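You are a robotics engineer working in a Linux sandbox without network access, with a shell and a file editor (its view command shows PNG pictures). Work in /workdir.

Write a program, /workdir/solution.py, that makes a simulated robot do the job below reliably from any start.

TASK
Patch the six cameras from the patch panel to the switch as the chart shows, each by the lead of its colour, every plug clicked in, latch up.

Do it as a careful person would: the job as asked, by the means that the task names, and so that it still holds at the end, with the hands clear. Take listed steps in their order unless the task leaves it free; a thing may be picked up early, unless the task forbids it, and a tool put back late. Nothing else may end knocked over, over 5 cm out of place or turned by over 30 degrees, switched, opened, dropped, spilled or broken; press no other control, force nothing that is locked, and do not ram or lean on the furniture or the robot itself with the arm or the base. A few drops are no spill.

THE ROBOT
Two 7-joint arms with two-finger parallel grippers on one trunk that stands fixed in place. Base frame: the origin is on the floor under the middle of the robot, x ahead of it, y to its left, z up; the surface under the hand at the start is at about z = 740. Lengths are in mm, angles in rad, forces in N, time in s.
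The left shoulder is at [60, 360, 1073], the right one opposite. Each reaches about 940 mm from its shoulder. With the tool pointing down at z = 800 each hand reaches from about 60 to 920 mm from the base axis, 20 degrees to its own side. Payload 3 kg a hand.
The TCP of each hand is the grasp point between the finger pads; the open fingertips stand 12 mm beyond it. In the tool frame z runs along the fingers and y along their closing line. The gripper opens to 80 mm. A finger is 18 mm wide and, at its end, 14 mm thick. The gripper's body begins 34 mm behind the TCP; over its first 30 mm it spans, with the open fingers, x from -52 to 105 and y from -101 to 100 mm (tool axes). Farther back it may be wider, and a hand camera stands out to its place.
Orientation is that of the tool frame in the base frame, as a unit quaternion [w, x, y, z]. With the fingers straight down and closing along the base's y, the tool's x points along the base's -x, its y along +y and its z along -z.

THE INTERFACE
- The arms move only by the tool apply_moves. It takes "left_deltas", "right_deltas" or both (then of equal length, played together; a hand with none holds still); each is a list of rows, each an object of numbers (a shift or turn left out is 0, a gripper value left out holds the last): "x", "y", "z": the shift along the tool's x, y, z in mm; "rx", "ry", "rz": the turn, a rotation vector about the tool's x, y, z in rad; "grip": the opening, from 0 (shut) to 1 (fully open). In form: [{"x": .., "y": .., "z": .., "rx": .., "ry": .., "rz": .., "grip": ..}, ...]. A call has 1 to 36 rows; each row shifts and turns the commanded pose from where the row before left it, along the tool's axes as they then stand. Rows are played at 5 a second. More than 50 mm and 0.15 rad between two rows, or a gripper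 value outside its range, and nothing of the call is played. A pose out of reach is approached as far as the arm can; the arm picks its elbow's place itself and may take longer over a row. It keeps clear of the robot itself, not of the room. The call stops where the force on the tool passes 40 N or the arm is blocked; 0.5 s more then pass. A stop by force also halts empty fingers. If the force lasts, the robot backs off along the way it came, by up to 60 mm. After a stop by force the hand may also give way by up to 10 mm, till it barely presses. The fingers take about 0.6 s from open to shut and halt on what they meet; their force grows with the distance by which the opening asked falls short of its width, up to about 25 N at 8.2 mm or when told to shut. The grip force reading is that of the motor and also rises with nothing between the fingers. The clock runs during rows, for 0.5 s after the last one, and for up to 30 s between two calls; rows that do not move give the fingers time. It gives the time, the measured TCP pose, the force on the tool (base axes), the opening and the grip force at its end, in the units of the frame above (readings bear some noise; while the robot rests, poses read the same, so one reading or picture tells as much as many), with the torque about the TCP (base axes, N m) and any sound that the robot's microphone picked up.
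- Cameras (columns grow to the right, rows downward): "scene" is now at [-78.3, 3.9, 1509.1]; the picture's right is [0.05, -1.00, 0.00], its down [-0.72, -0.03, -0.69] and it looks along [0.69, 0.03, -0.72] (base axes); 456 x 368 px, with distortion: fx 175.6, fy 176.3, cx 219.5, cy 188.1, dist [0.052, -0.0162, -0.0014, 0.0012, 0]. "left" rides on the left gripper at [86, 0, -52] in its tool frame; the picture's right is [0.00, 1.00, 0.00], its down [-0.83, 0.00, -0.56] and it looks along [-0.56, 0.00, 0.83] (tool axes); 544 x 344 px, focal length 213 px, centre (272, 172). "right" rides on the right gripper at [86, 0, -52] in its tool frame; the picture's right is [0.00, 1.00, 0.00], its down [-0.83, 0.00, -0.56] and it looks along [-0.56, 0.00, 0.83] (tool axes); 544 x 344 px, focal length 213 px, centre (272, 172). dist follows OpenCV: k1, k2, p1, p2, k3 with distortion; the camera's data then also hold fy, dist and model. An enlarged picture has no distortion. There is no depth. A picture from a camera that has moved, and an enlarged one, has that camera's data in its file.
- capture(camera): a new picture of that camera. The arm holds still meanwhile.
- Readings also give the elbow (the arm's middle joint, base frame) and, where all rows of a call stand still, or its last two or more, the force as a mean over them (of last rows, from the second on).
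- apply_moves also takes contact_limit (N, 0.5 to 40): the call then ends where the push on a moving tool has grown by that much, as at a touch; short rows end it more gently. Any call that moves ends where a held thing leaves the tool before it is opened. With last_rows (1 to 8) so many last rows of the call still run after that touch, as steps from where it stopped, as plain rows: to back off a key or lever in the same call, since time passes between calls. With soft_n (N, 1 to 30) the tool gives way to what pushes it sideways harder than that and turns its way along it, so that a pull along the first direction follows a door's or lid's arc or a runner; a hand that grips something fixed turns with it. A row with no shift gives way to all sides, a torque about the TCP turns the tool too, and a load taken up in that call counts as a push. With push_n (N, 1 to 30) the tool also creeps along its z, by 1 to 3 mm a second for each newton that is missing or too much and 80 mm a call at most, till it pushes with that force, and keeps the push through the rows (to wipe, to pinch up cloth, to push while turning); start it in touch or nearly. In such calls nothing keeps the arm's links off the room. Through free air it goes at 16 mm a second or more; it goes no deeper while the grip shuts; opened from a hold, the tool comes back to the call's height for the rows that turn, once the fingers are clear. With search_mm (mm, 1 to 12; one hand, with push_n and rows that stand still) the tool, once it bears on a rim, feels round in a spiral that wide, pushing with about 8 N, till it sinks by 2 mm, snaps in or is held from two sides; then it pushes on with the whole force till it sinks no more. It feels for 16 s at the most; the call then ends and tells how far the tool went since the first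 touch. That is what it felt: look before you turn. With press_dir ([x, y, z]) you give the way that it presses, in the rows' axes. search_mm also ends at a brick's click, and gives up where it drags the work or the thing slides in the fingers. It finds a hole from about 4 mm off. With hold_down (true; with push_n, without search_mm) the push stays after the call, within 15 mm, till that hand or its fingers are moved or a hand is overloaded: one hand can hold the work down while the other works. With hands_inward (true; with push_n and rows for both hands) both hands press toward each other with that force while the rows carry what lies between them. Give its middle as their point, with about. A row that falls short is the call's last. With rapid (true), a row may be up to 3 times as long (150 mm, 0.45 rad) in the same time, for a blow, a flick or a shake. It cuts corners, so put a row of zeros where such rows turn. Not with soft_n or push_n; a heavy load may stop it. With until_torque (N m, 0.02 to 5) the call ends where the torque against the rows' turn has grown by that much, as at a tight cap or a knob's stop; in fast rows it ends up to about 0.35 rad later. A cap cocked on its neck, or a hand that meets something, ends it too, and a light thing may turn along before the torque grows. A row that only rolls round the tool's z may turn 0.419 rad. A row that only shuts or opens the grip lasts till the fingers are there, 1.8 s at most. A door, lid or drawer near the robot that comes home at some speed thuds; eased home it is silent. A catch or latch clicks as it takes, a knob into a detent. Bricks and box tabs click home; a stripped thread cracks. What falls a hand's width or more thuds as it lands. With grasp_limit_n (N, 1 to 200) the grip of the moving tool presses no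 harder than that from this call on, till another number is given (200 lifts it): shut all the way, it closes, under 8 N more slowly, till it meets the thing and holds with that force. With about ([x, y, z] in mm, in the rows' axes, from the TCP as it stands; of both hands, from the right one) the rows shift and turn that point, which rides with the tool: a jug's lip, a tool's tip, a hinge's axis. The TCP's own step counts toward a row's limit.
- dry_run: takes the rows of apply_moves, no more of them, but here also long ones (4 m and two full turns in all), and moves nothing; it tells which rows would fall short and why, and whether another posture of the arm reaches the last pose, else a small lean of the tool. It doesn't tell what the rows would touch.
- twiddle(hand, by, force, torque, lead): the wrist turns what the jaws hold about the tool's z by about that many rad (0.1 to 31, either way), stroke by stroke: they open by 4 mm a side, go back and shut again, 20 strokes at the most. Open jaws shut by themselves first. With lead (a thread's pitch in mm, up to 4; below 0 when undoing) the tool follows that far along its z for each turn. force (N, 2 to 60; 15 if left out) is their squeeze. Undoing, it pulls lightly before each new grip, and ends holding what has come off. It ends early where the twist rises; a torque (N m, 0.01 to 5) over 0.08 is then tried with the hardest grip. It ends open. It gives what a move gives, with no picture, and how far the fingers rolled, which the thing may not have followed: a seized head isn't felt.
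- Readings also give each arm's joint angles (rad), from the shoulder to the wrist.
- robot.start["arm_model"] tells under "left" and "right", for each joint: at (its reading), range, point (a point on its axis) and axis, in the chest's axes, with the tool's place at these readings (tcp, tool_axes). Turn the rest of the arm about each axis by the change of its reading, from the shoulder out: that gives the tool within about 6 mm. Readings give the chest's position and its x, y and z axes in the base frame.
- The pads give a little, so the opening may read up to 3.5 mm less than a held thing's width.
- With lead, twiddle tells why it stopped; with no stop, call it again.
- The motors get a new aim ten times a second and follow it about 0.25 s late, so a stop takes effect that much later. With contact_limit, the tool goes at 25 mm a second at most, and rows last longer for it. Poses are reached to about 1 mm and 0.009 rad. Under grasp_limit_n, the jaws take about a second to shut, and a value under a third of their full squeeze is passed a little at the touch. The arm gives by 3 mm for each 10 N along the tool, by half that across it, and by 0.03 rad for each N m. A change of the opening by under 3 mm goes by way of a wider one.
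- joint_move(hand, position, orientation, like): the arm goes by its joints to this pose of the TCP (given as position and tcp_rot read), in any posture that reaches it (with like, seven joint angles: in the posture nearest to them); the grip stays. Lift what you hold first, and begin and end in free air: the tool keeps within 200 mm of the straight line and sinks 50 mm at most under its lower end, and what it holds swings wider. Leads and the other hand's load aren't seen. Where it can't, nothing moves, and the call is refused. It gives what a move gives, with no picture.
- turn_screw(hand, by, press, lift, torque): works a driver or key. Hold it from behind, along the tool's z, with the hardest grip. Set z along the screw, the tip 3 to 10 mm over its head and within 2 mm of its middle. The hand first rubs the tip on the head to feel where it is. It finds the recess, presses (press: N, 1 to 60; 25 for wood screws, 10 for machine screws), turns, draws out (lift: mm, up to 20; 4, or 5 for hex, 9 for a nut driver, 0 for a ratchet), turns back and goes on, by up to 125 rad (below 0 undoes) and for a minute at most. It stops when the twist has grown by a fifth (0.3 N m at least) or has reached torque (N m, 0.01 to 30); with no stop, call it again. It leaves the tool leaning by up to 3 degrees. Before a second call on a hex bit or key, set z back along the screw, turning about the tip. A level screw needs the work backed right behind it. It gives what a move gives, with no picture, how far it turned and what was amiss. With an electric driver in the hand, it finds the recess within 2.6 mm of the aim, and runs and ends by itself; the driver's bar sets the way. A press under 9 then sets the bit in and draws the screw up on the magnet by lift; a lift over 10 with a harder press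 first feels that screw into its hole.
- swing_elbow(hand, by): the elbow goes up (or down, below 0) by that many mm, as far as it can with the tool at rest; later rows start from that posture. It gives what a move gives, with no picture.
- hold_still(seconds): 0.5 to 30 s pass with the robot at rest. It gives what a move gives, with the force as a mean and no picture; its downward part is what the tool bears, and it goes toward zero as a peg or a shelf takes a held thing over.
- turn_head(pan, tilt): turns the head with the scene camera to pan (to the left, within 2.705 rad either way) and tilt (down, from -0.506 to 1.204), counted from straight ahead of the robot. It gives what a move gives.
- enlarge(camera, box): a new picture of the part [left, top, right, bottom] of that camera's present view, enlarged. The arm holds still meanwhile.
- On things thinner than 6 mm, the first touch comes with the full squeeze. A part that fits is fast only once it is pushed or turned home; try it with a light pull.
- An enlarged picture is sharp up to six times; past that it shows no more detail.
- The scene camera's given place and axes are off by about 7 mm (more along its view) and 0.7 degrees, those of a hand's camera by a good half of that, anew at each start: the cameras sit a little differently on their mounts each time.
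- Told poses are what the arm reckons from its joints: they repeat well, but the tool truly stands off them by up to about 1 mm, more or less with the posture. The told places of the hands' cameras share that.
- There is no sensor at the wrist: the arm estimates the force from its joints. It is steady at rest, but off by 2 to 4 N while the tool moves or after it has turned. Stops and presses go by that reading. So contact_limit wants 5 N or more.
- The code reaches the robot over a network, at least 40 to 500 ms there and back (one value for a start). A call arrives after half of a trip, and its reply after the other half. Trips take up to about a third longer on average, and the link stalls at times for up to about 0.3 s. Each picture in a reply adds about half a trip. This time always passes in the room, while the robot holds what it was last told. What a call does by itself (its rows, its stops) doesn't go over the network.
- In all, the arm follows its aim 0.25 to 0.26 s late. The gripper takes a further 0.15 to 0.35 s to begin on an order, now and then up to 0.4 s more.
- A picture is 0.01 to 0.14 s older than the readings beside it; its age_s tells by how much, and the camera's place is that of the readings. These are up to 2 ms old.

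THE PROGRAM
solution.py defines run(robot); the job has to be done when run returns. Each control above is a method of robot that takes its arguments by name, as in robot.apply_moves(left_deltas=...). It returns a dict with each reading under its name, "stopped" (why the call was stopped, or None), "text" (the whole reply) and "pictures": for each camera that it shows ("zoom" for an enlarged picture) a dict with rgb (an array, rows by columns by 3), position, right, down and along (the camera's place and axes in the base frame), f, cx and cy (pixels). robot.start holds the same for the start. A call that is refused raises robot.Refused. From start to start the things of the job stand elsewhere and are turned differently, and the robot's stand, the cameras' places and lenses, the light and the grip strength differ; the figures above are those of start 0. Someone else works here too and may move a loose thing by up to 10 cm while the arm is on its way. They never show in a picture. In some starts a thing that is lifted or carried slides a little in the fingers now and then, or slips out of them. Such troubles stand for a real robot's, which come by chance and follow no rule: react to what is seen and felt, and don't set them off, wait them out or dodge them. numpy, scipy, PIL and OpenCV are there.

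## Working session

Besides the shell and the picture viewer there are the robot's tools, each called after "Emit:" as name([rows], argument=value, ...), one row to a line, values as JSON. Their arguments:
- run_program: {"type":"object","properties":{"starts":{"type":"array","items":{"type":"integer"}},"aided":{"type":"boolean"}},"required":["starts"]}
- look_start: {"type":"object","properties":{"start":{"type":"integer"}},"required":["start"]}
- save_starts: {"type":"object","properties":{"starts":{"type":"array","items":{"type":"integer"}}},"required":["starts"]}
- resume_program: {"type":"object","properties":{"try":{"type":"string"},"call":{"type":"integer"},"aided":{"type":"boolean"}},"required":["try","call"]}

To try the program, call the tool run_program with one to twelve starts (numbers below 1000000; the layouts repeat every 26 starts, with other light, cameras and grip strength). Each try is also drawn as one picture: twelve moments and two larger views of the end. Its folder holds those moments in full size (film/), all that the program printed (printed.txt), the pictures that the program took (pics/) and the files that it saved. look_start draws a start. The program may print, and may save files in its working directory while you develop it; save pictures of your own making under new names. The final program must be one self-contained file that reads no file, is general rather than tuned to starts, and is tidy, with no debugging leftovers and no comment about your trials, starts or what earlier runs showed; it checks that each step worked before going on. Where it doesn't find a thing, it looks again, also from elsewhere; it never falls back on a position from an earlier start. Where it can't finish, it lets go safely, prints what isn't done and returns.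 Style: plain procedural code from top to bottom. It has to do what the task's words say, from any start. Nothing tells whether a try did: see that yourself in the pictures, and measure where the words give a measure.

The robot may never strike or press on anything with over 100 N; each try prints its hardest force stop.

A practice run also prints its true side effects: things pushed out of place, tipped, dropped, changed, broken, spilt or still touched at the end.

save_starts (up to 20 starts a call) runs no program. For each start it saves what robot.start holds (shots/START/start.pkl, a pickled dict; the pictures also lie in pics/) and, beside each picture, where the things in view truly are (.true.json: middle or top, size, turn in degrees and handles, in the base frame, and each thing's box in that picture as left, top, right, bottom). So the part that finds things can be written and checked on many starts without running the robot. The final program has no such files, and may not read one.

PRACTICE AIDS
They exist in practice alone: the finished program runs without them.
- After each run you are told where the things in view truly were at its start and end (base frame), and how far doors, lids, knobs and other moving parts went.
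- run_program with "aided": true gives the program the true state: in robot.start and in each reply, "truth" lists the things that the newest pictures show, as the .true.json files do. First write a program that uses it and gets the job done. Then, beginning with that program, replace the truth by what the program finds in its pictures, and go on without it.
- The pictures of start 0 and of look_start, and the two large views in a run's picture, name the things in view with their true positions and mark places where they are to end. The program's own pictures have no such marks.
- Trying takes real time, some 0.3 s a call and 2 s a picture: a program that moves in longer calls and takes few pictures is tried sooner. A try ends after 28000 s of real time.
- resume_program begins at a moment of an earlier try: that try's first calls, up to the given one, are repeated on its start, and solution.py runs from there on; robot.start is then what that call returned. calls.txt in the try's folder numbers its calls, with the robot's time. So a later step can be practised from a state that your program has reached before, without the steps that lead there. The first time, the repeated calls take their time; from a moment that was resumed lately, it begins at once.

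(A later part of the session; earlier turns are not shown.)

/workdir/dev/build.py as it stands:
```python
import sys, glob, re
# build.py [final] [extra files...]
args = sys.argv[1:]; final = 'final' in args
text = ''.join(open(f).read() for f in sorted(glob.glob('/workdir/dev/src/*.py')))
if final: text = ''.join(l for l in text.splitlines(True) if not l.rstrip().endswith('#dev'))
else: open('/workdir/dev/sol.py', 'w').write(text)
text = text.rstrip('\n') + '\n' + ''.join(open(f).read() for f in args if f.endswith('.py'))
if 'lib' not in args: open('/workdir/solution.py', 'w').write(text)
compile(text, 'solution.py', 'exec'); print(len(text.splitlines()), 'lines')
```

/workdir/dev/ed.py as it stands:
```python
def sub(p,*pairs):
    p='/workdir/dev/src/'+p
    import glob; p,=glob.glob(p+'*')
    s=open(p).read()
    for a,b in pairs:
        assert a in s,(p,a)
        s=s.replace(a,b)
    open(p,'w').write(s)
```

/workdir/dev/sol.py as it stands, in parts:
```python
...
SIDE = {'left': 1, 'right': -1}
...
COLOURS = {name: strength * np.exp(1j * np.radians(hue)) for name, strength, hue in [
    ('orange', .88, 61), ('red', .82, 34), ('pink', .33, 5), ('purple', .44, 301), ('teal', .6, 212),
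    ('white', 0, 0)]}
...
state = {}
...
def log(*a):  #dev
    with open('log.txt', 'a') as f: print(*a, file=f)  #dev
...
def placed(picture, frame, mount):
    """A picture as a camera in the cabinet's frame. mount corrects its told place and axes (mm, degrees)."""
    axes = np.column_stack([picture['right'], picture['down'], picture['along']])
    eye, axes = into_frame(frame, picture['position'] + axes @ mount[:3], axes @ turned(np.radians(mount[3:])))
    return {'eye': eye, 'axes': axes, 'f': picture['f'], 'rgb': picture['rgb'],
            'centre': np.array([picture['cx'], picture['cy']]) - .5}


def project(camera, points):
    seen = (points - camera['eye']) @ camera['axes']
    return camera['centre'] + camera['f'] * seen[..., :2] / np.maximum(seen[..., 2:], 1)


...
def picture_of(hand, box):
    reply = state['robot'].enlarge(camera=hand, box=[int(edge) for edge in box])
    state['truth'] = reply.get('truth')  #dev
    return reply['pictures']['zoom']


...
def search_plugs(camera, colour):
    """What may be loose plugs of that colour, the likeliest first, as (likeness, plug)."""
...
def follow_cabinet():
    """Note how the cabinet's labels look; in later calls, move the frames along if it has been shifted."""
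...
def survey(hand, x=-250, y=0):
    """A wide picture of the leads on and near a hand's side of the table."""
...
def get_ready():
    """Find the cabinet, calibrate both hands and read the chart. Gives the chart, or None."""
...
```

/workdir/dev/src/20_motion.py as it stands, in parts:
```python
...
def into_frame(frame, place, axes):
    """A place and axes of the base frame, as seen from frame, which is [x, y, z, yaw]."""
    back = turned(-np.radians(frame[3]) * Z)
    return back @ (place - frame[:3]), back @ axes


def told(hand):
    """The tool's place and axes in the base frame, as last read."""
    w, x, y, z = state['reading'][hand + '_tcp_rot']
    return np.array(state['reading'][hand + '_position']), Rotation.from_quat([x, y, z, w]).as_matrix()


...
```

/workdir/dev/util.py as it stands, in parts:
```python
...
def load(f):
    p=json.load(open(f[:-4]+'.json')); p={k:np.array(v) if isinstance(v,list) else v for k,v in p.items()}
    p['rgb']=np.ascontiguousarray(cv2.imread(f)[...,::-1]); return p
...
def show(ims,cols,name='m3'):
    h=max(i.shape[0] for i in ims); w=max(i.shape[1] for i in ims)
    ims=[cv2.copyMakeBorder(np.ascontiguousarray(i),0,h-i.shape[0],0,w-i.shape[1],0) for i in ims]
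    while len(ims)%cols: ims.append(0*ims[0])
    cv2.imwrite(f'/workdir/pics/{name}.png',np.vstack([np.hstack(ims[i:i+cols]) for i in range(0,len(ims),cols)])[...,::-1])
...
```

```bash
cd /workdir/dev; cat src/80_plugging.py src/90_job.py; cat inj.py pm.py; ls ../runs/026_start27/pics | head -50
```

```text
# ---------------------------------------------------------------- plugging in

def boot_pose(plug, turn, lean):
    """The pose that holds a plug's boot. turn is the yaw against the plug; the fingers lean toward its tip."""
    lean = np.clip(lean + plug[4], -16, 16)
    above = lowest(max(ground_at(plug) - plug[2], -5.6), lean)
    place = plug[:3] + above * (Z - np.tan(np.radians(lean)) * ahead(plug[3]))
    return np.r_[place, plug[3] + turn, -lean if turn else lean]


def carried(pose, plug, goal):
    """The hand's pose once the plug, which it holds at pose, lies level at goal."""
    offset = (pose[:3] - plug[:3]) @ plug_axes(np.r_[plug[:5], 0]) * [1, 0, 1]
    turn = 180 * round((pose[3] - plug[3]) / 180)
    return np.r_[goal[:3] + plug_axes(goal) @ offset, goal[3] + turn, pose[4] + (plug[4] if turn else -plug[4])]


def choose_hold(plug, jack):
    """A hand, turn and lean with which both the plug and the jack are in reach, or None."""
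    nearer = 'left' if jack < PANEL_JACKS else 'right'
    for hand in (nearer, OTHER[nearer]):
        park(OTHER[hand])
        for turn, lean in itertools.product((0, -180 * SIDE[hand]), (15,) if cramped(hand, plug) else (8, 15)):
            pose = boot_pose(plug, turn, lean)
            home = carried(pose, plug, seat_of(jack))
            overturned = raised(pose) + [0, 0, 0, 6 * np.sign(plug[3]), 0]
            way = overturned, pose, raised(pose), raised(home), home + [12, 0, 0, 0, 0]
            if clears_cabinet(pose) and in_reach(hand, *way):
                return hand, turn, lean
    return None


def holds_boot(hand):
    return 11 < width_of(hand) < 14


def push_home(hand, home, search):
    """Push the held plug toward its jack, feeling round that far. True if it goes in and withstands a pull."""
    way_in, clicks = state['aim'][hand][1].T @ ahead(state['frame'][hand][3]), state['clicks']
    play(hand, [{'x': 0}], state['aim'][hand], push_n=7, search_mm=search, press_dir=way_in.tolist())
    deepest = pose_of(hand)
    nudge(hand, -5 * X, .6, contact_limit=7)
    log('  FELT', hand, 'yaw', round(home[3]), 'click', state['clicks'] > clicks, 'off', deepest - home, 'pulled %.1f' % (deepest[0] - pose_of(hand)[0]), 'w', width_of(hand))  #dev
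    inside = state['clicks'] > clicks or deepest[0] > home[0] - 3 and np.abs(deepest - home)[1:3].max() < 5
    if not inside or pose_of(hand)[0] < deepest[0] - 2.8:
        return False
    move(hand, (deepest, 1))
    return True


def feel_into(hand, home, tries):
    """Bring the held plug down before its jack and try so many spots till it is in."""
    if not move(hand, (home + [-26, 0, 16, 0, 0], 14), (home + [-26, 0, 0, 0, 0], 5)):
        return False
    for search, lift in ((3, 0), (5, 0), (5, 3), (5, -3))[:tries]:
        move(hand, (home + [-17, 0, lift, 0, 0], 4), rest=1, contact_limit=10)
        if holds_boot(hand) and push_home(hand, home, search):
            return True
        back = np.r_[home[0] - 26, pose_of(hand)[1:3], home[3:]]
        if not (holds_boot(hand) and move(hand, (back, 3), contact_limit=10)):
            break
    return False


def slide_off(hand):
    """Leave a seated plug. Its neighbours give the fingers no room to open, so they go slack and slide up first."""
    grip(hand, 0, grasp_limit_n=1)
    above = raised(pose_of(hand), JACK_Z + 26)
    for _ in range(8):
        if move(hand, (above, 3), contact_limit=11) or pose_of(hand)[2] > above[2] - 5:
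            break
    if pose_of(hand)[2] < above[2] - 5 or _ > 2: log('  CAUGHT')  #dev
    grip(hand, 70, grasp_limit_n=200)
    rise(hand)


def take_plug(hand, pose):
    if come_down(hand, pose, BOOT_OPENING) and grip(hand, 0) and holds_boot(hand):
        return True
    log('  FAILED to take; width', width_of(hand))  #dev
    let_go(hand)
    return False


def lay_aside(hand, taken_at, goal):
    """Put a held plug down at goal, turned back toward how it was taken as far as the wrist needs."""
    start = pose_of(hand)
    move(hand, (raised(start), 15), contact_limit=12)
    choices = [raised(np.r_[goal[:3], yaw, goal[4]]) for yaw in np.linspace(goal[3], taken_at[3], 4)]
    move(hand, (next((pose for pose in choices if in_reach(hand, pose)), raised(taken_at)), 25), contact_limit=12)
    put_down(hand, start)


def plug_in(hand, colour, plug, jack, refuge):
    """Click the plug that was just taken into its jack. If it does not go in, lay it down at refuge."""
    pose, width, clicks = as_pose(hand, *state['aim'][hand]), width_of(hand), state['clicks']
    home = carried(pose, plug, seat_of(jack))
    arrived = move(hand, (pose + [0, 0, 15, 0, 0], 8), (raised(pose), 20), (raised(home - [26, 0, 0, 0, 0]), 25), rest=2)
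    may_have_slid = width_of(hand) < width - .15
    pushed_in = arrived and holds_boot(hand) and feel_into(hand, home, 1 if may_have_slid else 4)
    at_jack = np.linalg.norm((pose_of(hand) - home)[:3]) < 16
    log('  DONE' if pushed_in else '  FAILED to plug in', 'width', width, width_of(hand), 'at jack', at_jack)  #dev
    in_hand = width_of(hand) > 1.5 and not at_jack
    if at_jack:
        slide_off(hand)
    elif in_hand:
        lay_aside(hand, pose, carried(pose, plug, refuge))
    else:
        let_go(hand)
    if pushed_in and state['clicks'] > clicks:
        state['seated'].add(jack)
        return
    follow_cabinet()
    if not in_hand:
        check_jack(colour, jack)


def check_jack(colour, jack):
    """Look whether a jack holds its plug. One that sticks there but is not fast is pushed home by its cable."""
    plug, hand = plug_in_jack(colour, jack), hand_for(jack)
    if plug is None or plug[0] < SEATED_X - 4:
        state['seated'].discard(jack)
    if plug is not None and jack not in state['seated']:
        pose = np.r_[plug[:3] + [-29, 0, 7], 0, 12]
        if (come_down(hand, pose, CABLE_OPENING) and 1.5 < grip(hand, 0) < 9
                and push_home(hand, carried(pose, plug, seat_of(jack)), 1)):
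            state['seated'].add(jack)
        grip(hand, CABLE_OPENING)
        rise(hand)


def patch(colour, jacks):
    """Work on a lead till it sits in both of its jacks, or the tries run out."""
    mistakes, missed, backs = [], False, itertools.cycle((0, 0, 80, 0, 40))
    for _ in range(10):
        if state['reading']['t'] > 2800: return  #dev
        empty = [jack for jack in jacks if jack not in state['seated']]
        if empty: log('PATCH', colour, empty, 't', state['reading']['t']); keep('state', {k: v for k, v in state.items() if k not in ('robot', 'overview')})  #dev
        guesses = loose_plugs(colour, len(empty), mistakes) if empty else []
        if not guesses:
            return
        guess = max(guesses, key=lambda plug: plug[0])
        # The plug turns toward the cabinet away from the side on which the rest of its lead lies.
        if len(empty) == 2:
            side = SIDE[state['owner'][colour]]
            jack = empty[side < 0]
        else:
            jack = empty[0]
            side = -1 if jack < PANEL_JACKS else 1
        guess[3] = wrapped(guess[3], -80 * side)
        hold = choose_hold(guess, jack)
        log('  hold', hold, 'jack', jack)  #dev
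        hand = hold[0] if hold else hand_near(guess)
        view = boot_pose(guess, hold[1], hold[2] * cramped(hand, guess))[3:] if hold else [easy_yaw(hand, guess[3])]
        plug, cameras = inspect(hand, colour, guess, *view)
        if plug is None:
            mistakes.append(guess)
            continue
        mistakes = []
        log('  crowding %.2f' % crowding(cameras, colour, plug, BOOT_OPENING))  #dev
        awkward = abs(plug[4]) > 18 or abs(plug[5]) > 40 or crowding(cameras, colour, plug, BOOT_OPENING) > .035
        refuge = free_place(state['overview'], plug if len(empty) == 2 else STRETCHED * [1, 1, 1, side, 1, 1])
        if awkward or missed or not hold:
            lay_out(hand, cameras, colour, plug, refuge, next(backs))
            missed = False
        elif take_plug(hand, boot_pose(plug, *hold[1:])):
            plug_in(hand, colour, plug, jack, plug if len(empty) == 2 else refuge)
        else:
            missed = True



# ---------------------------------------------------------------- the job

def get_ready():
    """Find the cabinet, calibrate both hands and read the chart. Gives the chart, or None."""
    for _ in range(2):
        if find_cabinet():
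            labels = [calibrate(hand) for hand in SIDE]
            chart = None if None in labels else read_chart('right', labels[0] + labels[1])
            if chart:
                return chart
    return None


def in_order(chart):
    """The leads nearest to the cabinet first; of two, the one whose loop will reach less over the other."""
    def rank(colour):
        return -state['lies_at'][colour], max(-SIDE[state['owner'][colour]] * JACKS[chart[colour]])
    return sorted(chart, key=rank)


def run(robot):
    state.update(robot=robot, reading=robot.start, grey={}, seated=set(), clicks=0,
                 mount={hand: np.zeros(6) for hand in SIDE},
                 frame={hand: np.array([760., 0, 748, 0]) for hand in SIDE},
                 owner=dict.fromkeys(COLOURS, 'left'), lies_at=dict.fromkeys(COLOURS, 0))
    state['aim'] = {hand: told(hand) for hand in SIDE}
    chart = get_ready()
    log(chart)  #dev
    if not chart:
        print('Nothing is patched: the cabinet or its chart could not be made out.')
        return
    state['mat_frame'] = state['frame']['left']
    follow_cabinet()
    for hand in ('right', 'left'):
        spread(hand)
    follow_cabinet()
    colour_of = {jack: colour for colour, jacks in chart.items() for jack in jacks}
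    for _ in range(3):
        for colour in in_order(chart):
            patch(colour, chart[colour])
        log('CHECK t', state['reading']['t'])  #dev
        follow_cabinet()
        for jack in sorted(colour_of):
            check_jack(colour_of[jack], jack)
        missing = sorted(set(colour_of) - state['seated'])
        if not missing:
            break
    survey('right'); survey('left')  #dev
    for hand in SIDE:
        park(hand)
    for jack in missing:
        place = f'panel jack {jack + 1}' if jack < PANEL_JACKS else f'switch port {jack - PANEL_JACKS + 1}'
        print(f'Not done: the {colour_of[jack]} lead is not in {place}, counted from the left.')
    if not missing:
        print('All six leads are patched; every plug is fast and shows in its jack.')
    log('END', sorted(state['seated']), state['reading']['t'])  #dev


# dev: drop the plug at a random point of some carries
import sys
_rng = np.random.default_rng(int(os.getcwd().split('start')[-1]))
_drops = {'plug_in': set(_rng.choice(13, 3, replace=False)), 'lay_out': set(_rng.choice(12, 1))}
_count, _move = {'plug_in': -1, 'lay_out': -1}, move
def move(hand, *stops, **options):
    who = sys._getframe(1).f_code.co_name
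    if who in _count:
        _count[who] += 1
        if _count[who] in _drops[who]:
            share = _rng.random()
            part = stops[1][0] + share * (stops[-1][0] - stops[1][0])
            log('  INJECT%d' % (10 * share))
            _move(hand, *stops[:1 + (who == 'plug_in')], (part, 25)); grip(hand, 40); grip(hand, 40)
            nudge(hand, 15 * Z, 10); grip(hand, 0)
            return False
    return _move(hand, *stops, **options)
import sys,glob
from util import *
fs=sorted(glob.glob('/workdir/runs/%s/pics/*zoom.png'%sys.argv[1].replace('_','_start')))
show([cv2.resize(cv2.imread(f)[...,::-1],None,fx=float(sys.argv[3]),fy=float(sys.argv[3]),interpolation=cv2.INTER_AREA) for f in fs],int(sys.argv[2]))
000_left.json
000_left.png
000_right.json
000_right.png
000_scene.json
000_scene.png
003_zoom.json
003_zoom.png
007_zoom.json
007_zoom.png
009_zoom.json
009_zoom.png
012_zoom.json
012_zoom.png
014_zoom.json
014_zoom.png
017_zoom.json
017_zoom.png
018_zoom.json
018_zoom.png
019_zoom.json
019_zoom.png
023_zoom.json
023_zoom.png
025_zoom.json
025_zoom.png
028_zoom.json
028_zoom.png
030_zoom.json
030_zoom.png
033_zoom.json
033_zoom.png
034_zoom.json
034_zoom.png
035_zoom.json
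035_zoom.png
037_zoom.json
037_zoom.png
038_zoom.json
038_zoom.png
041_zoom.json
041_zoom.png
042_zoom.json
042_zoom.png
044_zoom.json
044_zoom.png
045_zoom.json
045_zoom.png
049_zoom.json
049_zoom.png
```

```bash
cd /workdir/dev; cat util.py; python3 - <<'E'
from util import *
fs=['/workdir/runs/026_start27/pics/%03d_zoom.png'%i for i in (18,19,34,35,37,38)]
show([cv2.imread(f)[...,::-1] for f in fs],2)
E
```

```text
import sol; from sol import *
sol.log=print
K=json.load(open('/workdir/dev/kits.json'))
def kit(s): k=K[str(s%26)]; return np.array([k[0]+2.3,k[1]-.2,748,k[2]])
def load(f):
    p=json.load(open(f[:-4]+'.json')); p={k:np.array(v) if isinstance(v,list) else v for k,v in p.items()}
    p['rgb']=np.ascontiguousarray(cv2.imread(f)[...,::-1]); return p
RGB=dict(orange=(255,140,0),red=(255,0,0),pink=(255,130,200),purple=(140,0,255),teal=(0,220,200),white=(255,255,255))
def paint(c): return np.clip(sum(m[...,None]*RGB[k] for k,m in c['maps'].items()),0,255).astype(np.uint8)
def show(ims,cols,name='m3'):
    h=max(i.shape[0] for i in ims); w=max(i.shape[1] for i in ims)
    ims=[cv2.copyMakeBorder(np.ascontiguousarray(i),0,h-i.shape[0],0,w-i.shape[1],0) for i in ims]
    while len(ims)%cols: ims.append(0*ims[0])
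    cv2.imwrite(f'/workdir/pics/{name}.png',np.vstack([np.hstack(ims[i:i+cols]) for i in range(0,len(ims),cols)])[...,::-1])
state.update(frame={'left':np.zeros(4)},mat_frame=np.zeros(4))
```

View /workdir/pics/m3.png

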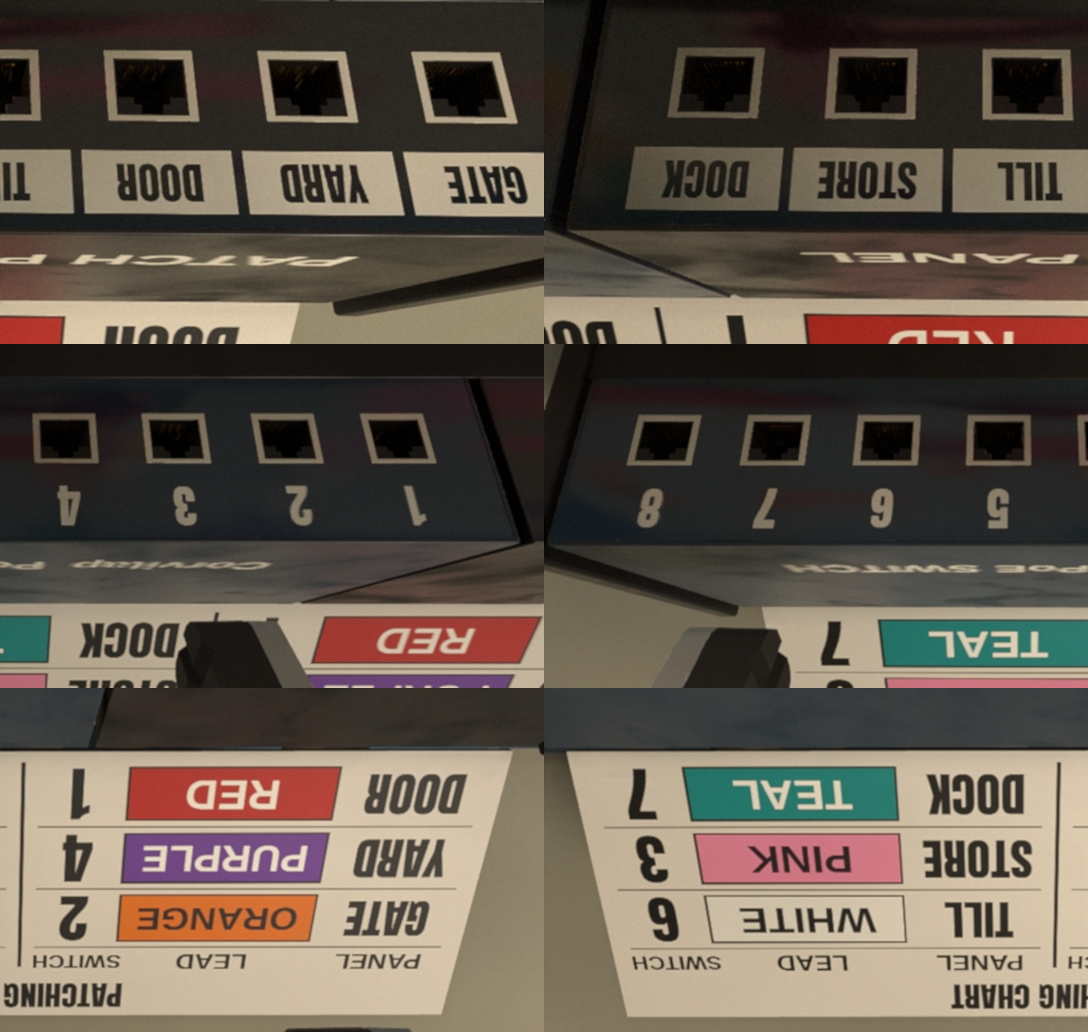

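```bash
cd /workdir/dev; python3 - <<'E'
from util import *
import glob
np.set_printoptions(precision=2)
for f in sorted(glob.glob('/workdir/shots/*/start.pkl'),key=lambda f:int(f.split('/')[-2]))[:40]:
    s=pickle.load(open(f,'rb')); state['reading']=s
    out=[]
    for h in SIDE:
        p=s['pictures'][h]; place,axes=told(h)
        out+= [axes.T@(np.array(p['position'])-place), axes.T@np.array(p['along']), round(p['f'],1),p['cx'],p['cy'],p['rgb'].shape[:2]]
    print(f.split('/')[-2],*out)
E
cat ../runs/026_start27/pics/000_left.json; echo; cat ../runs/026_start27/pics/018_zoom.json; grep -n enlarge ../runs/026_start27/calls.txt | head -10
```

```text
0 [ 86.7  -0.9 -51.7] [-0.56  0.    0.83] 212.8 272.0 172.0 (344, 544) [ 85.    -0.37 -52.33] [-0.56  0.    0.83] 212.8 272.0 172.0 (344, 544)
1 [ 87.5  -0.2 -51.7] [-0.56 -0.    0.83] 212.8 272.0 172.0 (344, 544) [ 86.01  -1.43 -51.83] [-0.56 -0.    0.83] 212.8 272.0 172.0 (344, 544)
2 [ 85.2   0.  -51.6] [-0.56 -0.    0.83] 212.8 272.0 172.0 (344, 544) [ 86.3   0.8 -52.1] [-0.56  0.    0.83] 212.8 272.0 172.0 (344, 544)
3 [ 87.2   0.4 -51.6] [-0.56  0.    0.83] 212.8 272.0 172.0 (344, 544) [ 86.8  -1.3 -52.3] [-0.56  0.    0.83] 212.8 272.0 172.0 (344, 544)
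4 [ 87.4   0.3 -51.6] [-0.56 -0.    0.83] 212.8 272.0 172.0 (344, 544) [ 86.4  -1.3 -52.1] [-0.56  0.    0.83] 212.8 272.0 172.0 (344, 544)
5 [ 85.1    0.27 -51.5 ] [-0.56 -0.    0.83] 212.8 272.0 172.0 (344, 544) [ 87.3    1.27 -52.4 ] [-0.56  0.    0.83] 212.8 272.0 172.0 (344, 544)
6 [ 86.7   -0.77 -51.8 ] [-0.56  0.    0.83] 212.8 272.0 172.0 (344, 544) [ 85.4  -0.6 -52.3] [-0.56 -0.    0.83] 212.8 272.0 172.0 (344, 544)
7 [ 85.8   0.9 -51.6] [-0.56  0.    0.83] 212.8 272.0 172.0 (344, 544) [ 87.3    0.67 -52.  ] [-0.56 -0.    0.83] 212.8 272.0 172.0 (344, 544)
8 [ 87.5   0.5 -51.7] [-0.56  0.    0.83] 212.8 272.0 172.0 (344, 544) [ 87.    -1.23 -52.  ] [-0.56  0.    0.83] 212.8 272.0 172.0 (344, 544)
9 [ 86.7    1.27 -51.73] [-0.56 -0.    0.83] 212.8 272.0 172.0 (344, 544) [ 87.8   -0.8  -52.02] [-0.56  0.    0.83] 212.8 272.0 172.0 (344, 544)
10 [ 85.7   0.3 -51.6] [-0.56  0.    0.83] 212.8 272.0 172.0 (344, 544) [ 86.8   0.8 -52. ] [-0.56  0.    0.83] 212.8 272.0 172.0 (344, 544)
11 [ 85.1  -0.3 -52. ] [-0.56 -0.    0.83] 212.8 272.0 172.0 (344, 544) [ 86.2   1.7 -51.9] [-0.56  0.    0.83] 212.8 272.0 172.0 (344, 544)
12 [ 86.1    1.07 -51.7 ] [-0.56 -0.    0.83] 212.8 272.0 172.0 (344, 544) [ 87.3    0.57 -52.1 ] [-0.56 -0.    0.83] 212.8 272.0 172.0 (344, 544)
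13 [ 87.4   -1.03 -50.9 ] [-0.56 -0.    0.83] 212.8 272.0 172.0 (344, 544) [ 85.2   0.5 -52.5] [-0.56 -0.    0.83] 212.8 272.0 172.0 (344, 544)
14 [ 87.5    0.17 -51.6 ] [-0.56 -0.    0.83] 212.8 272.0 172.0 (344, 544) [ 86.5  -1.4 -52. ] [-0.56 -0.    0.83] 212.8 272.0 172.0 (344, 544)
15 [ 86.3   1.  -51.7] [-0.56  0.    0.83] 212.8 272.0 172.0 (344, 544) [ 87.8   -0.1  -52.12] [-0.56  0.    0.83] 212.8 272.0 172.0 (344, 544)
16 [ 85.8   1.1 -52. ] [-0.56 -0.    0.83] 212.8 272.0 172.0 (344, 544) [ 87.5   0.5 -52.2] [-0.56 -0.    0.83] 212.8 272.0 172.0 (344, 544)
17 [ 86.6   -0.53 -51.7 ] [-0.56 -0.    0.83] 212.8 272.0 172.0 (344, 544) [ 85.6   -0.3  -51.93] [-0.56 -0.    0.83] 212.8 272.0 172.0 (344, 544)
18 [ 86.9   -1.33 -51.9 ] [-0.56  0.    0.83] 212.8 272.0 172.0 (344, 544) [ 85.    -0.13 -52.2 ] [-0.56  0.    0.83] 212.8 272.0 172.0 (344, 544)
19 [ 86.3    1.07 -51.7 ] [-0.56 -0.    0.83] 212.8 272.0 172.0 (344, 544) [ 88.01  -0.42 -52.22] [-0.56 -0.    0.83] 212.8 272.0 172.0 (344, 544)
20 [ 85.7    0.47 -51.8 ] [-0.56 -0.    0.83] 212.8 272.0 172.0 (344, 544) [ 86.7   0.5 -52.3] [-0.56  0.    0.83] 212.8 272.0 172.0 (344, 544)
21 [ 85.8    0.6  -51.67] [-0.56  0.    0.83] 212.8 272.0 172.0 (344, 544) [ 87.4   0.4 -52.2] [-0.56  0.    0.83] 212.8 272.0 172.0 (344, 544)
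22 [ 86.3   -0.93 -51.8 ] [-0.56 -0.    0.83] 212.8 272.0 172.0 (344, 544) [ 84.9   0.4 -52.3] [-0.56 -0.    0.83] 212.8 272.0 172.0 (344, 544)
23 [ 87.     1.23 -51.87] [-0.56 -0.    0.83] 212.8 272.0 172.0 (344, 544) [ 87.2   -1.03 -52.3 ] [-0.56 -0.    0.83] 212.8 272.0 172.0 (344, 544)
24 [ 87.5   0.2 -51.7] [-0.56 -0.    0.83] 212.8 272.0 172.0 (344, 544) [ 86.4   -1.03 -52.3 ] [-0.56 -0.    0.83] 212.8 272.0 172.0 (344, 544)
25 [ 85.6   0.7 -51.9] [-0.56 -0.    0.83] 212.8 272.0 172.0 (344, 544) [ 87.1   0.8 -52.1] [-0.56 -0.    0.83] 212.8 272.0 172.0 (344, 544)
{"position": [528.6, 326.6, 1109.7], "right": [0.0016, 1.0, 0.0004], "down": [0.8273, -0.0015, 0.5617], "along": [0.5617, -0.0006, -0.8273], "f": 212.8, "cx": 272.0, "cy": 172.0, "age_s": 0.049}
{"position": [611.1, 187.5, 840.3], "right": [0.0081, 1.0, -0.0021], "down": [0.3502, -0.0009, 0.9367], "along": [0.9366, -0.0084, -0.3502], "f": 792.8, "cx": -67.1, "cy": 95.6, "age_s": 0.036}3:3 4.7 s enlarge
6:6 9.9 s enlarge
8:8 12.2 s enlarge
10:10 15.0 s enlarge
12:12 18.7 s enlarge
14:14 21.3 s enlarge
15:15 21.9 s enlarge
16:16 22.2 s enlarge
19:19 28.1 s enlarge
21:21 30.6 s enlarge
```

```bash
cd /workdir/dev; cp -r src src_026; python3 - <<'E'
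from ed import sub
sub('30',('''    place, axes = into_frame(state['frame'][hand], *told(hand))
    camera = {'eye': place + axes @ [86, 0, -52], 'axes': axes @ [[0, -.83, -.56], [1, 0, 0], [0, -.56, .83]],
              'f': 213, 'centre': np.array([272, 172])}
    pixels = np.clip(project(camera, np.reshape(points, (-1, 3))), 10, [534, 334])
    picture = picture_of(hand, np.r_[pixels.min(0) - 10, pixels.max(0) + 10])
    return placed(picture, state['frame'][hand], state['mount'][hand])
''','''    (place, axes), frame, mount = told(hand), state['frame'][hand], state['mount'][hand]
    whole = {'position': place + axes @ [86, 0, -52], 'right': axes @ Y, 'down': axes @ [-.83, 0, -.56],
             'along': axes @ [-.56, 0, .83], 'f': 213, 'cx': 272, 'cy': 172, 'rgb': None}
    pixels = np.clip(project(placed(whole, frame, mount), np.reshape(points, (-1, 3))), 10, [534, 334])
    return placed(picture_of(hand, np.r_[pixels.min(0) - 10, pixels.max(0) + 10]), frame, mount)
'''))
sub('65',("JACKS[jacks[[0, -1]]] + [12, -12]","JACKS[jacks[[0, -1]]] + [14, -14]"))
E
cat > e6.py <<'E'
def run(robot):
    state.update(robot=robot, reading=robot.start, grey={}, seated=set(), clicks=0,
                 mount={hand: np.zeros(6) for hand in SIDE},
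                 frame={hand: np.array([760., 0, 748, 0]) for hand in SIDE},
                 owner=dict.fromkeys(COLOURS, 'left'), lies_at=dict.fromkeys(COLOURS, 0))
    state['aim'] = {hand: told(hand) for hand in SIDE}
    chart = get_ready()
    log(chart)
    if not chart: print('FAIL'); return
    state['mat_frame'] = state['frame']['left']
    follow_cabinet()
    for hand in ('right', 'left'):
        camera = survey(hand)
        for colour in COLOURS:
            log('SURVEY', hand, colour, *['%.2f %s' % (a, p[[0, 1, 3]].astype(int)) for a, p in search_plugs(camera, colour)])
    follow_cabinet()
E
python3 build.py e6.py; grep -h "FOLLOW" ../runs/026_start23/log.txt; grep -h calibrated ../runs/02[2-6]*/log.txt | cut -c1-140 | head -50
```

```text
1154 lines
  FOLLOW [0. 0. 0. 0.] 1.00
  FOLLOW [-1.5 -0.6  0.   0.2] 0.97
  FOLLOW [-2.2 -1.2  0.   0.4] 0.94
  FOLLOW [-2.2  0.   0.   0.1] 0.84
  FOLLOW [ 2.3 -0.1  0.   0. ] 0.93
  FOLLOW [ 1.   0.   0.  -0.1] 0.93
calibrated left [9, 10, 8, 7] [748.32, 10.65, 748.39, -1.2] [2.11, -2.16, -2.58, 0.6, -0.16, 0.06]
calibrated right [10, 9, 8, 8] [747.51, 11.18, 748.69, -1.18] [-2.5, 3.81, -1.18, -0.16, -0.09, 0.24]
calibrated left [9, 10, 8, 7] [753.74, -74.94, 747.97, -1.88] [4.55, -0.35, 3.41, -0.04, 0.09, -0.17]
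calibrated right [10, 10, 8, 8] [754.32, -75.97, 748.05, -1.89] [4.29, -2.41, -2.86, 0.1, -0.04, 0.15]
calibrated left [10, 9, 8, 7] [747.07, -26.31, 748.42, -1.77] [-0.34, 0.07, 0.9, 0.2, -0.11, 0.07]
calibrated right [9, 9, 8, 8] [747.71, -25.81, 748.58, -1.89] [-1.87, 1.85, 1.37, -0.13, 0.06, -0.0]
calibrated left [9, 9, 8, 7] [758.32, 19.2, 748.28, -0.92] [0.57, 1.19, 4.03, 0.25, -0.11, 0.24]
calibrated right [9, 10, 8, 8] [759.2, 19.96, 748.31, -1.08] [-2.4, 1.9, 2.99, 0.03, -0.12, -0.23]
calibrated left [9, 9, 8, 7] [788.66, -26.07, 748.24, 2.37] [1.98, 0.23, 0.99, -0.06, -0.1, 0.12]
calibrated right [9, 11, 8, 8] [787.91, -26.3, 747.39, 2.41] [1.37, -5.83, 1.77, -0.12, -0.19, -0.24]
calibrated left [8, 10, 8, 8] [740.28, -138.17, 747.22, -0.72] [-5.32, 0.35, -4.74, 0.05, -0.03, -0.03]
calibrated right [9, 9, 8, 8] [740.18, -138.62, 747.03, -0.91] [0.08, 2.09, 0.69, -0.36, -0.15, 0.16]
calibrated left [9, 10, 8, 7] [753.67, -75.09, 747.93, -1.81] [4.32, -0.49, 3.21, -0.01, 0.15, -0.19]
calibrated right [10, 10, 8, 8] [754.35, -75.92, 747.95, -1.96] [4.72, -2.73, -2.92, 0.04, -0.12, 0.19]
calibrated left [9, 9, 8, 7] [743.93, -126.18, 748.39, 1.25] [1.91, 2.8, -1.05, -0.18, 0.01, -0.36]
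calibrated right [10, 8, 8, 8] [742.64, -125.71, 747.65, 1.11] [1.68, -0.97, -0.63, -0.23, -0.13, -0.07]
calibrated left [9, 9, 8, 7] [789.41, 20.23, 747.96, -1.01] [0.02, -0.66, 3.21, 0.09, 0.08, 0.11]
calibrated right [9, 10, 8, 8] [788.06, 20.59, 747.73, -1.13] [-5.23, -1.31, 3.48, 0.21, 0.12, 0.31]
calibrated left [9, 9, 8, 7] [760.73, -30.32, 747.93, 0.9] [3.01, 3.54, -1.05, -0.04, 0.16, 0.1]
calibrated right [10, 8, 8, 8] [760.48, -30.67, 747.57, 0.71] [-0.85, -3.39, -3.83, -0.04, 0.04, 0.1]
calibrated left [6, 12, 8, 8] [788.84, 14.13, 747.38, -0.72] [-5.16, -3.18, -6.51, -0.2, -0.17, 0.13]
calibrated right [9, 9, 8, 8] [787.79, 14.23, 747.26, -0.85] [0.72, 0.86, -5.26, 0.34, -0.37, 0.11]
calibrated left [10, 9, 8, 7] [740.2, -35.32, 748.62, -2.15] [-0.43, -1.29, -3.58, -0.32, -0.22, -0.08]
calibrated right [10, 9, 8, 8] [738.18, -36.25, 748.64, -2.29] [-2.78, 2.15, -3.39, -0.15, -0.03, 0.51]
calibrated left [7, 9, 8, 7] [739.61, -130.79, 749.31, 1.04] [0.29, -1.12, -7.32, 0.18, -0.03, -0.25]
calibrated right [5, 11, 8, 8] [738.25, -130.23, 747.72, 1.01] [-4.25, -2.81, 3.08, 0.08, -0.2, -0.2]
calibrated left [10, 8, 8, 7] [738.32, -29.17, 748.06, -1.38] [3.76, 1.11, -7.89, -0.1, 0.02, -0.1]
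calibrated right [9, 9, 8, 8] [739.2, -29.19, 748.23, -1.22] [0.4, -1.56, -1.86, -0.24, 0.18, 0.34]
calibrated left [9, 11, 8, 7] [746.91, 21.37, 748.7, 0.87] [1.99, -3.87, 6.53, 0.07, 0.24, 0.09]
calibrated right [9, 10, 8, 8] [747.3, 22.67, 747.78, 1.02] [0.05, -2.37, -1.47, 0.07, 0.03, 0.05]
calibrated left [10, 8, 8, 7] [744.55, -80.27, 748.37, -2.02] [-0.93, 2.41, -4.12, 0.01, -0.15, 0.1]
calibrated right [10, 9, 8, 8] [744.18, -80.18, 747.64, -2.13] [1.12, -4.17, -6.14, 0.04, 0.11, -0.03]
calibrated left [9, 9, 8, 7] [738.82, -21.98, 748.12, -1.25] [-0.93, 0.12, 1.94, 0.35, -0.09, 0.21]
calibrated right [9, 10, 8, 8] [737.91, -21.58, 747.68, -1.28] [0.03, -3.36, 4.56, 0.11, -0.02, -0.29]
calibrated left [8, 9, 8, 7] [744.21, 82.16, 747.76, -0.61] [-5.75, -2.07, 1.51, -0.26, -0.51, -0.21]
calibrated right [10, 8, 8, 8] [745.86, 82.83, 748.6, -0.38] [1.49, 1.31, -11.45, 0.01, -0.07, 0.19]
calibrated left [9, 10, 8, 7] [744.59, 81.76, 747.74, -0.6] [-6.24, -2.31, 2.03, -0.26, -0.48, -0.22]
calibrated right [10, 8, 8, 8] [746.16, 82.62, 748.56, -0.49] [1.19, 1.22, -11.51, -0.0, -0.05, 0.28]
```

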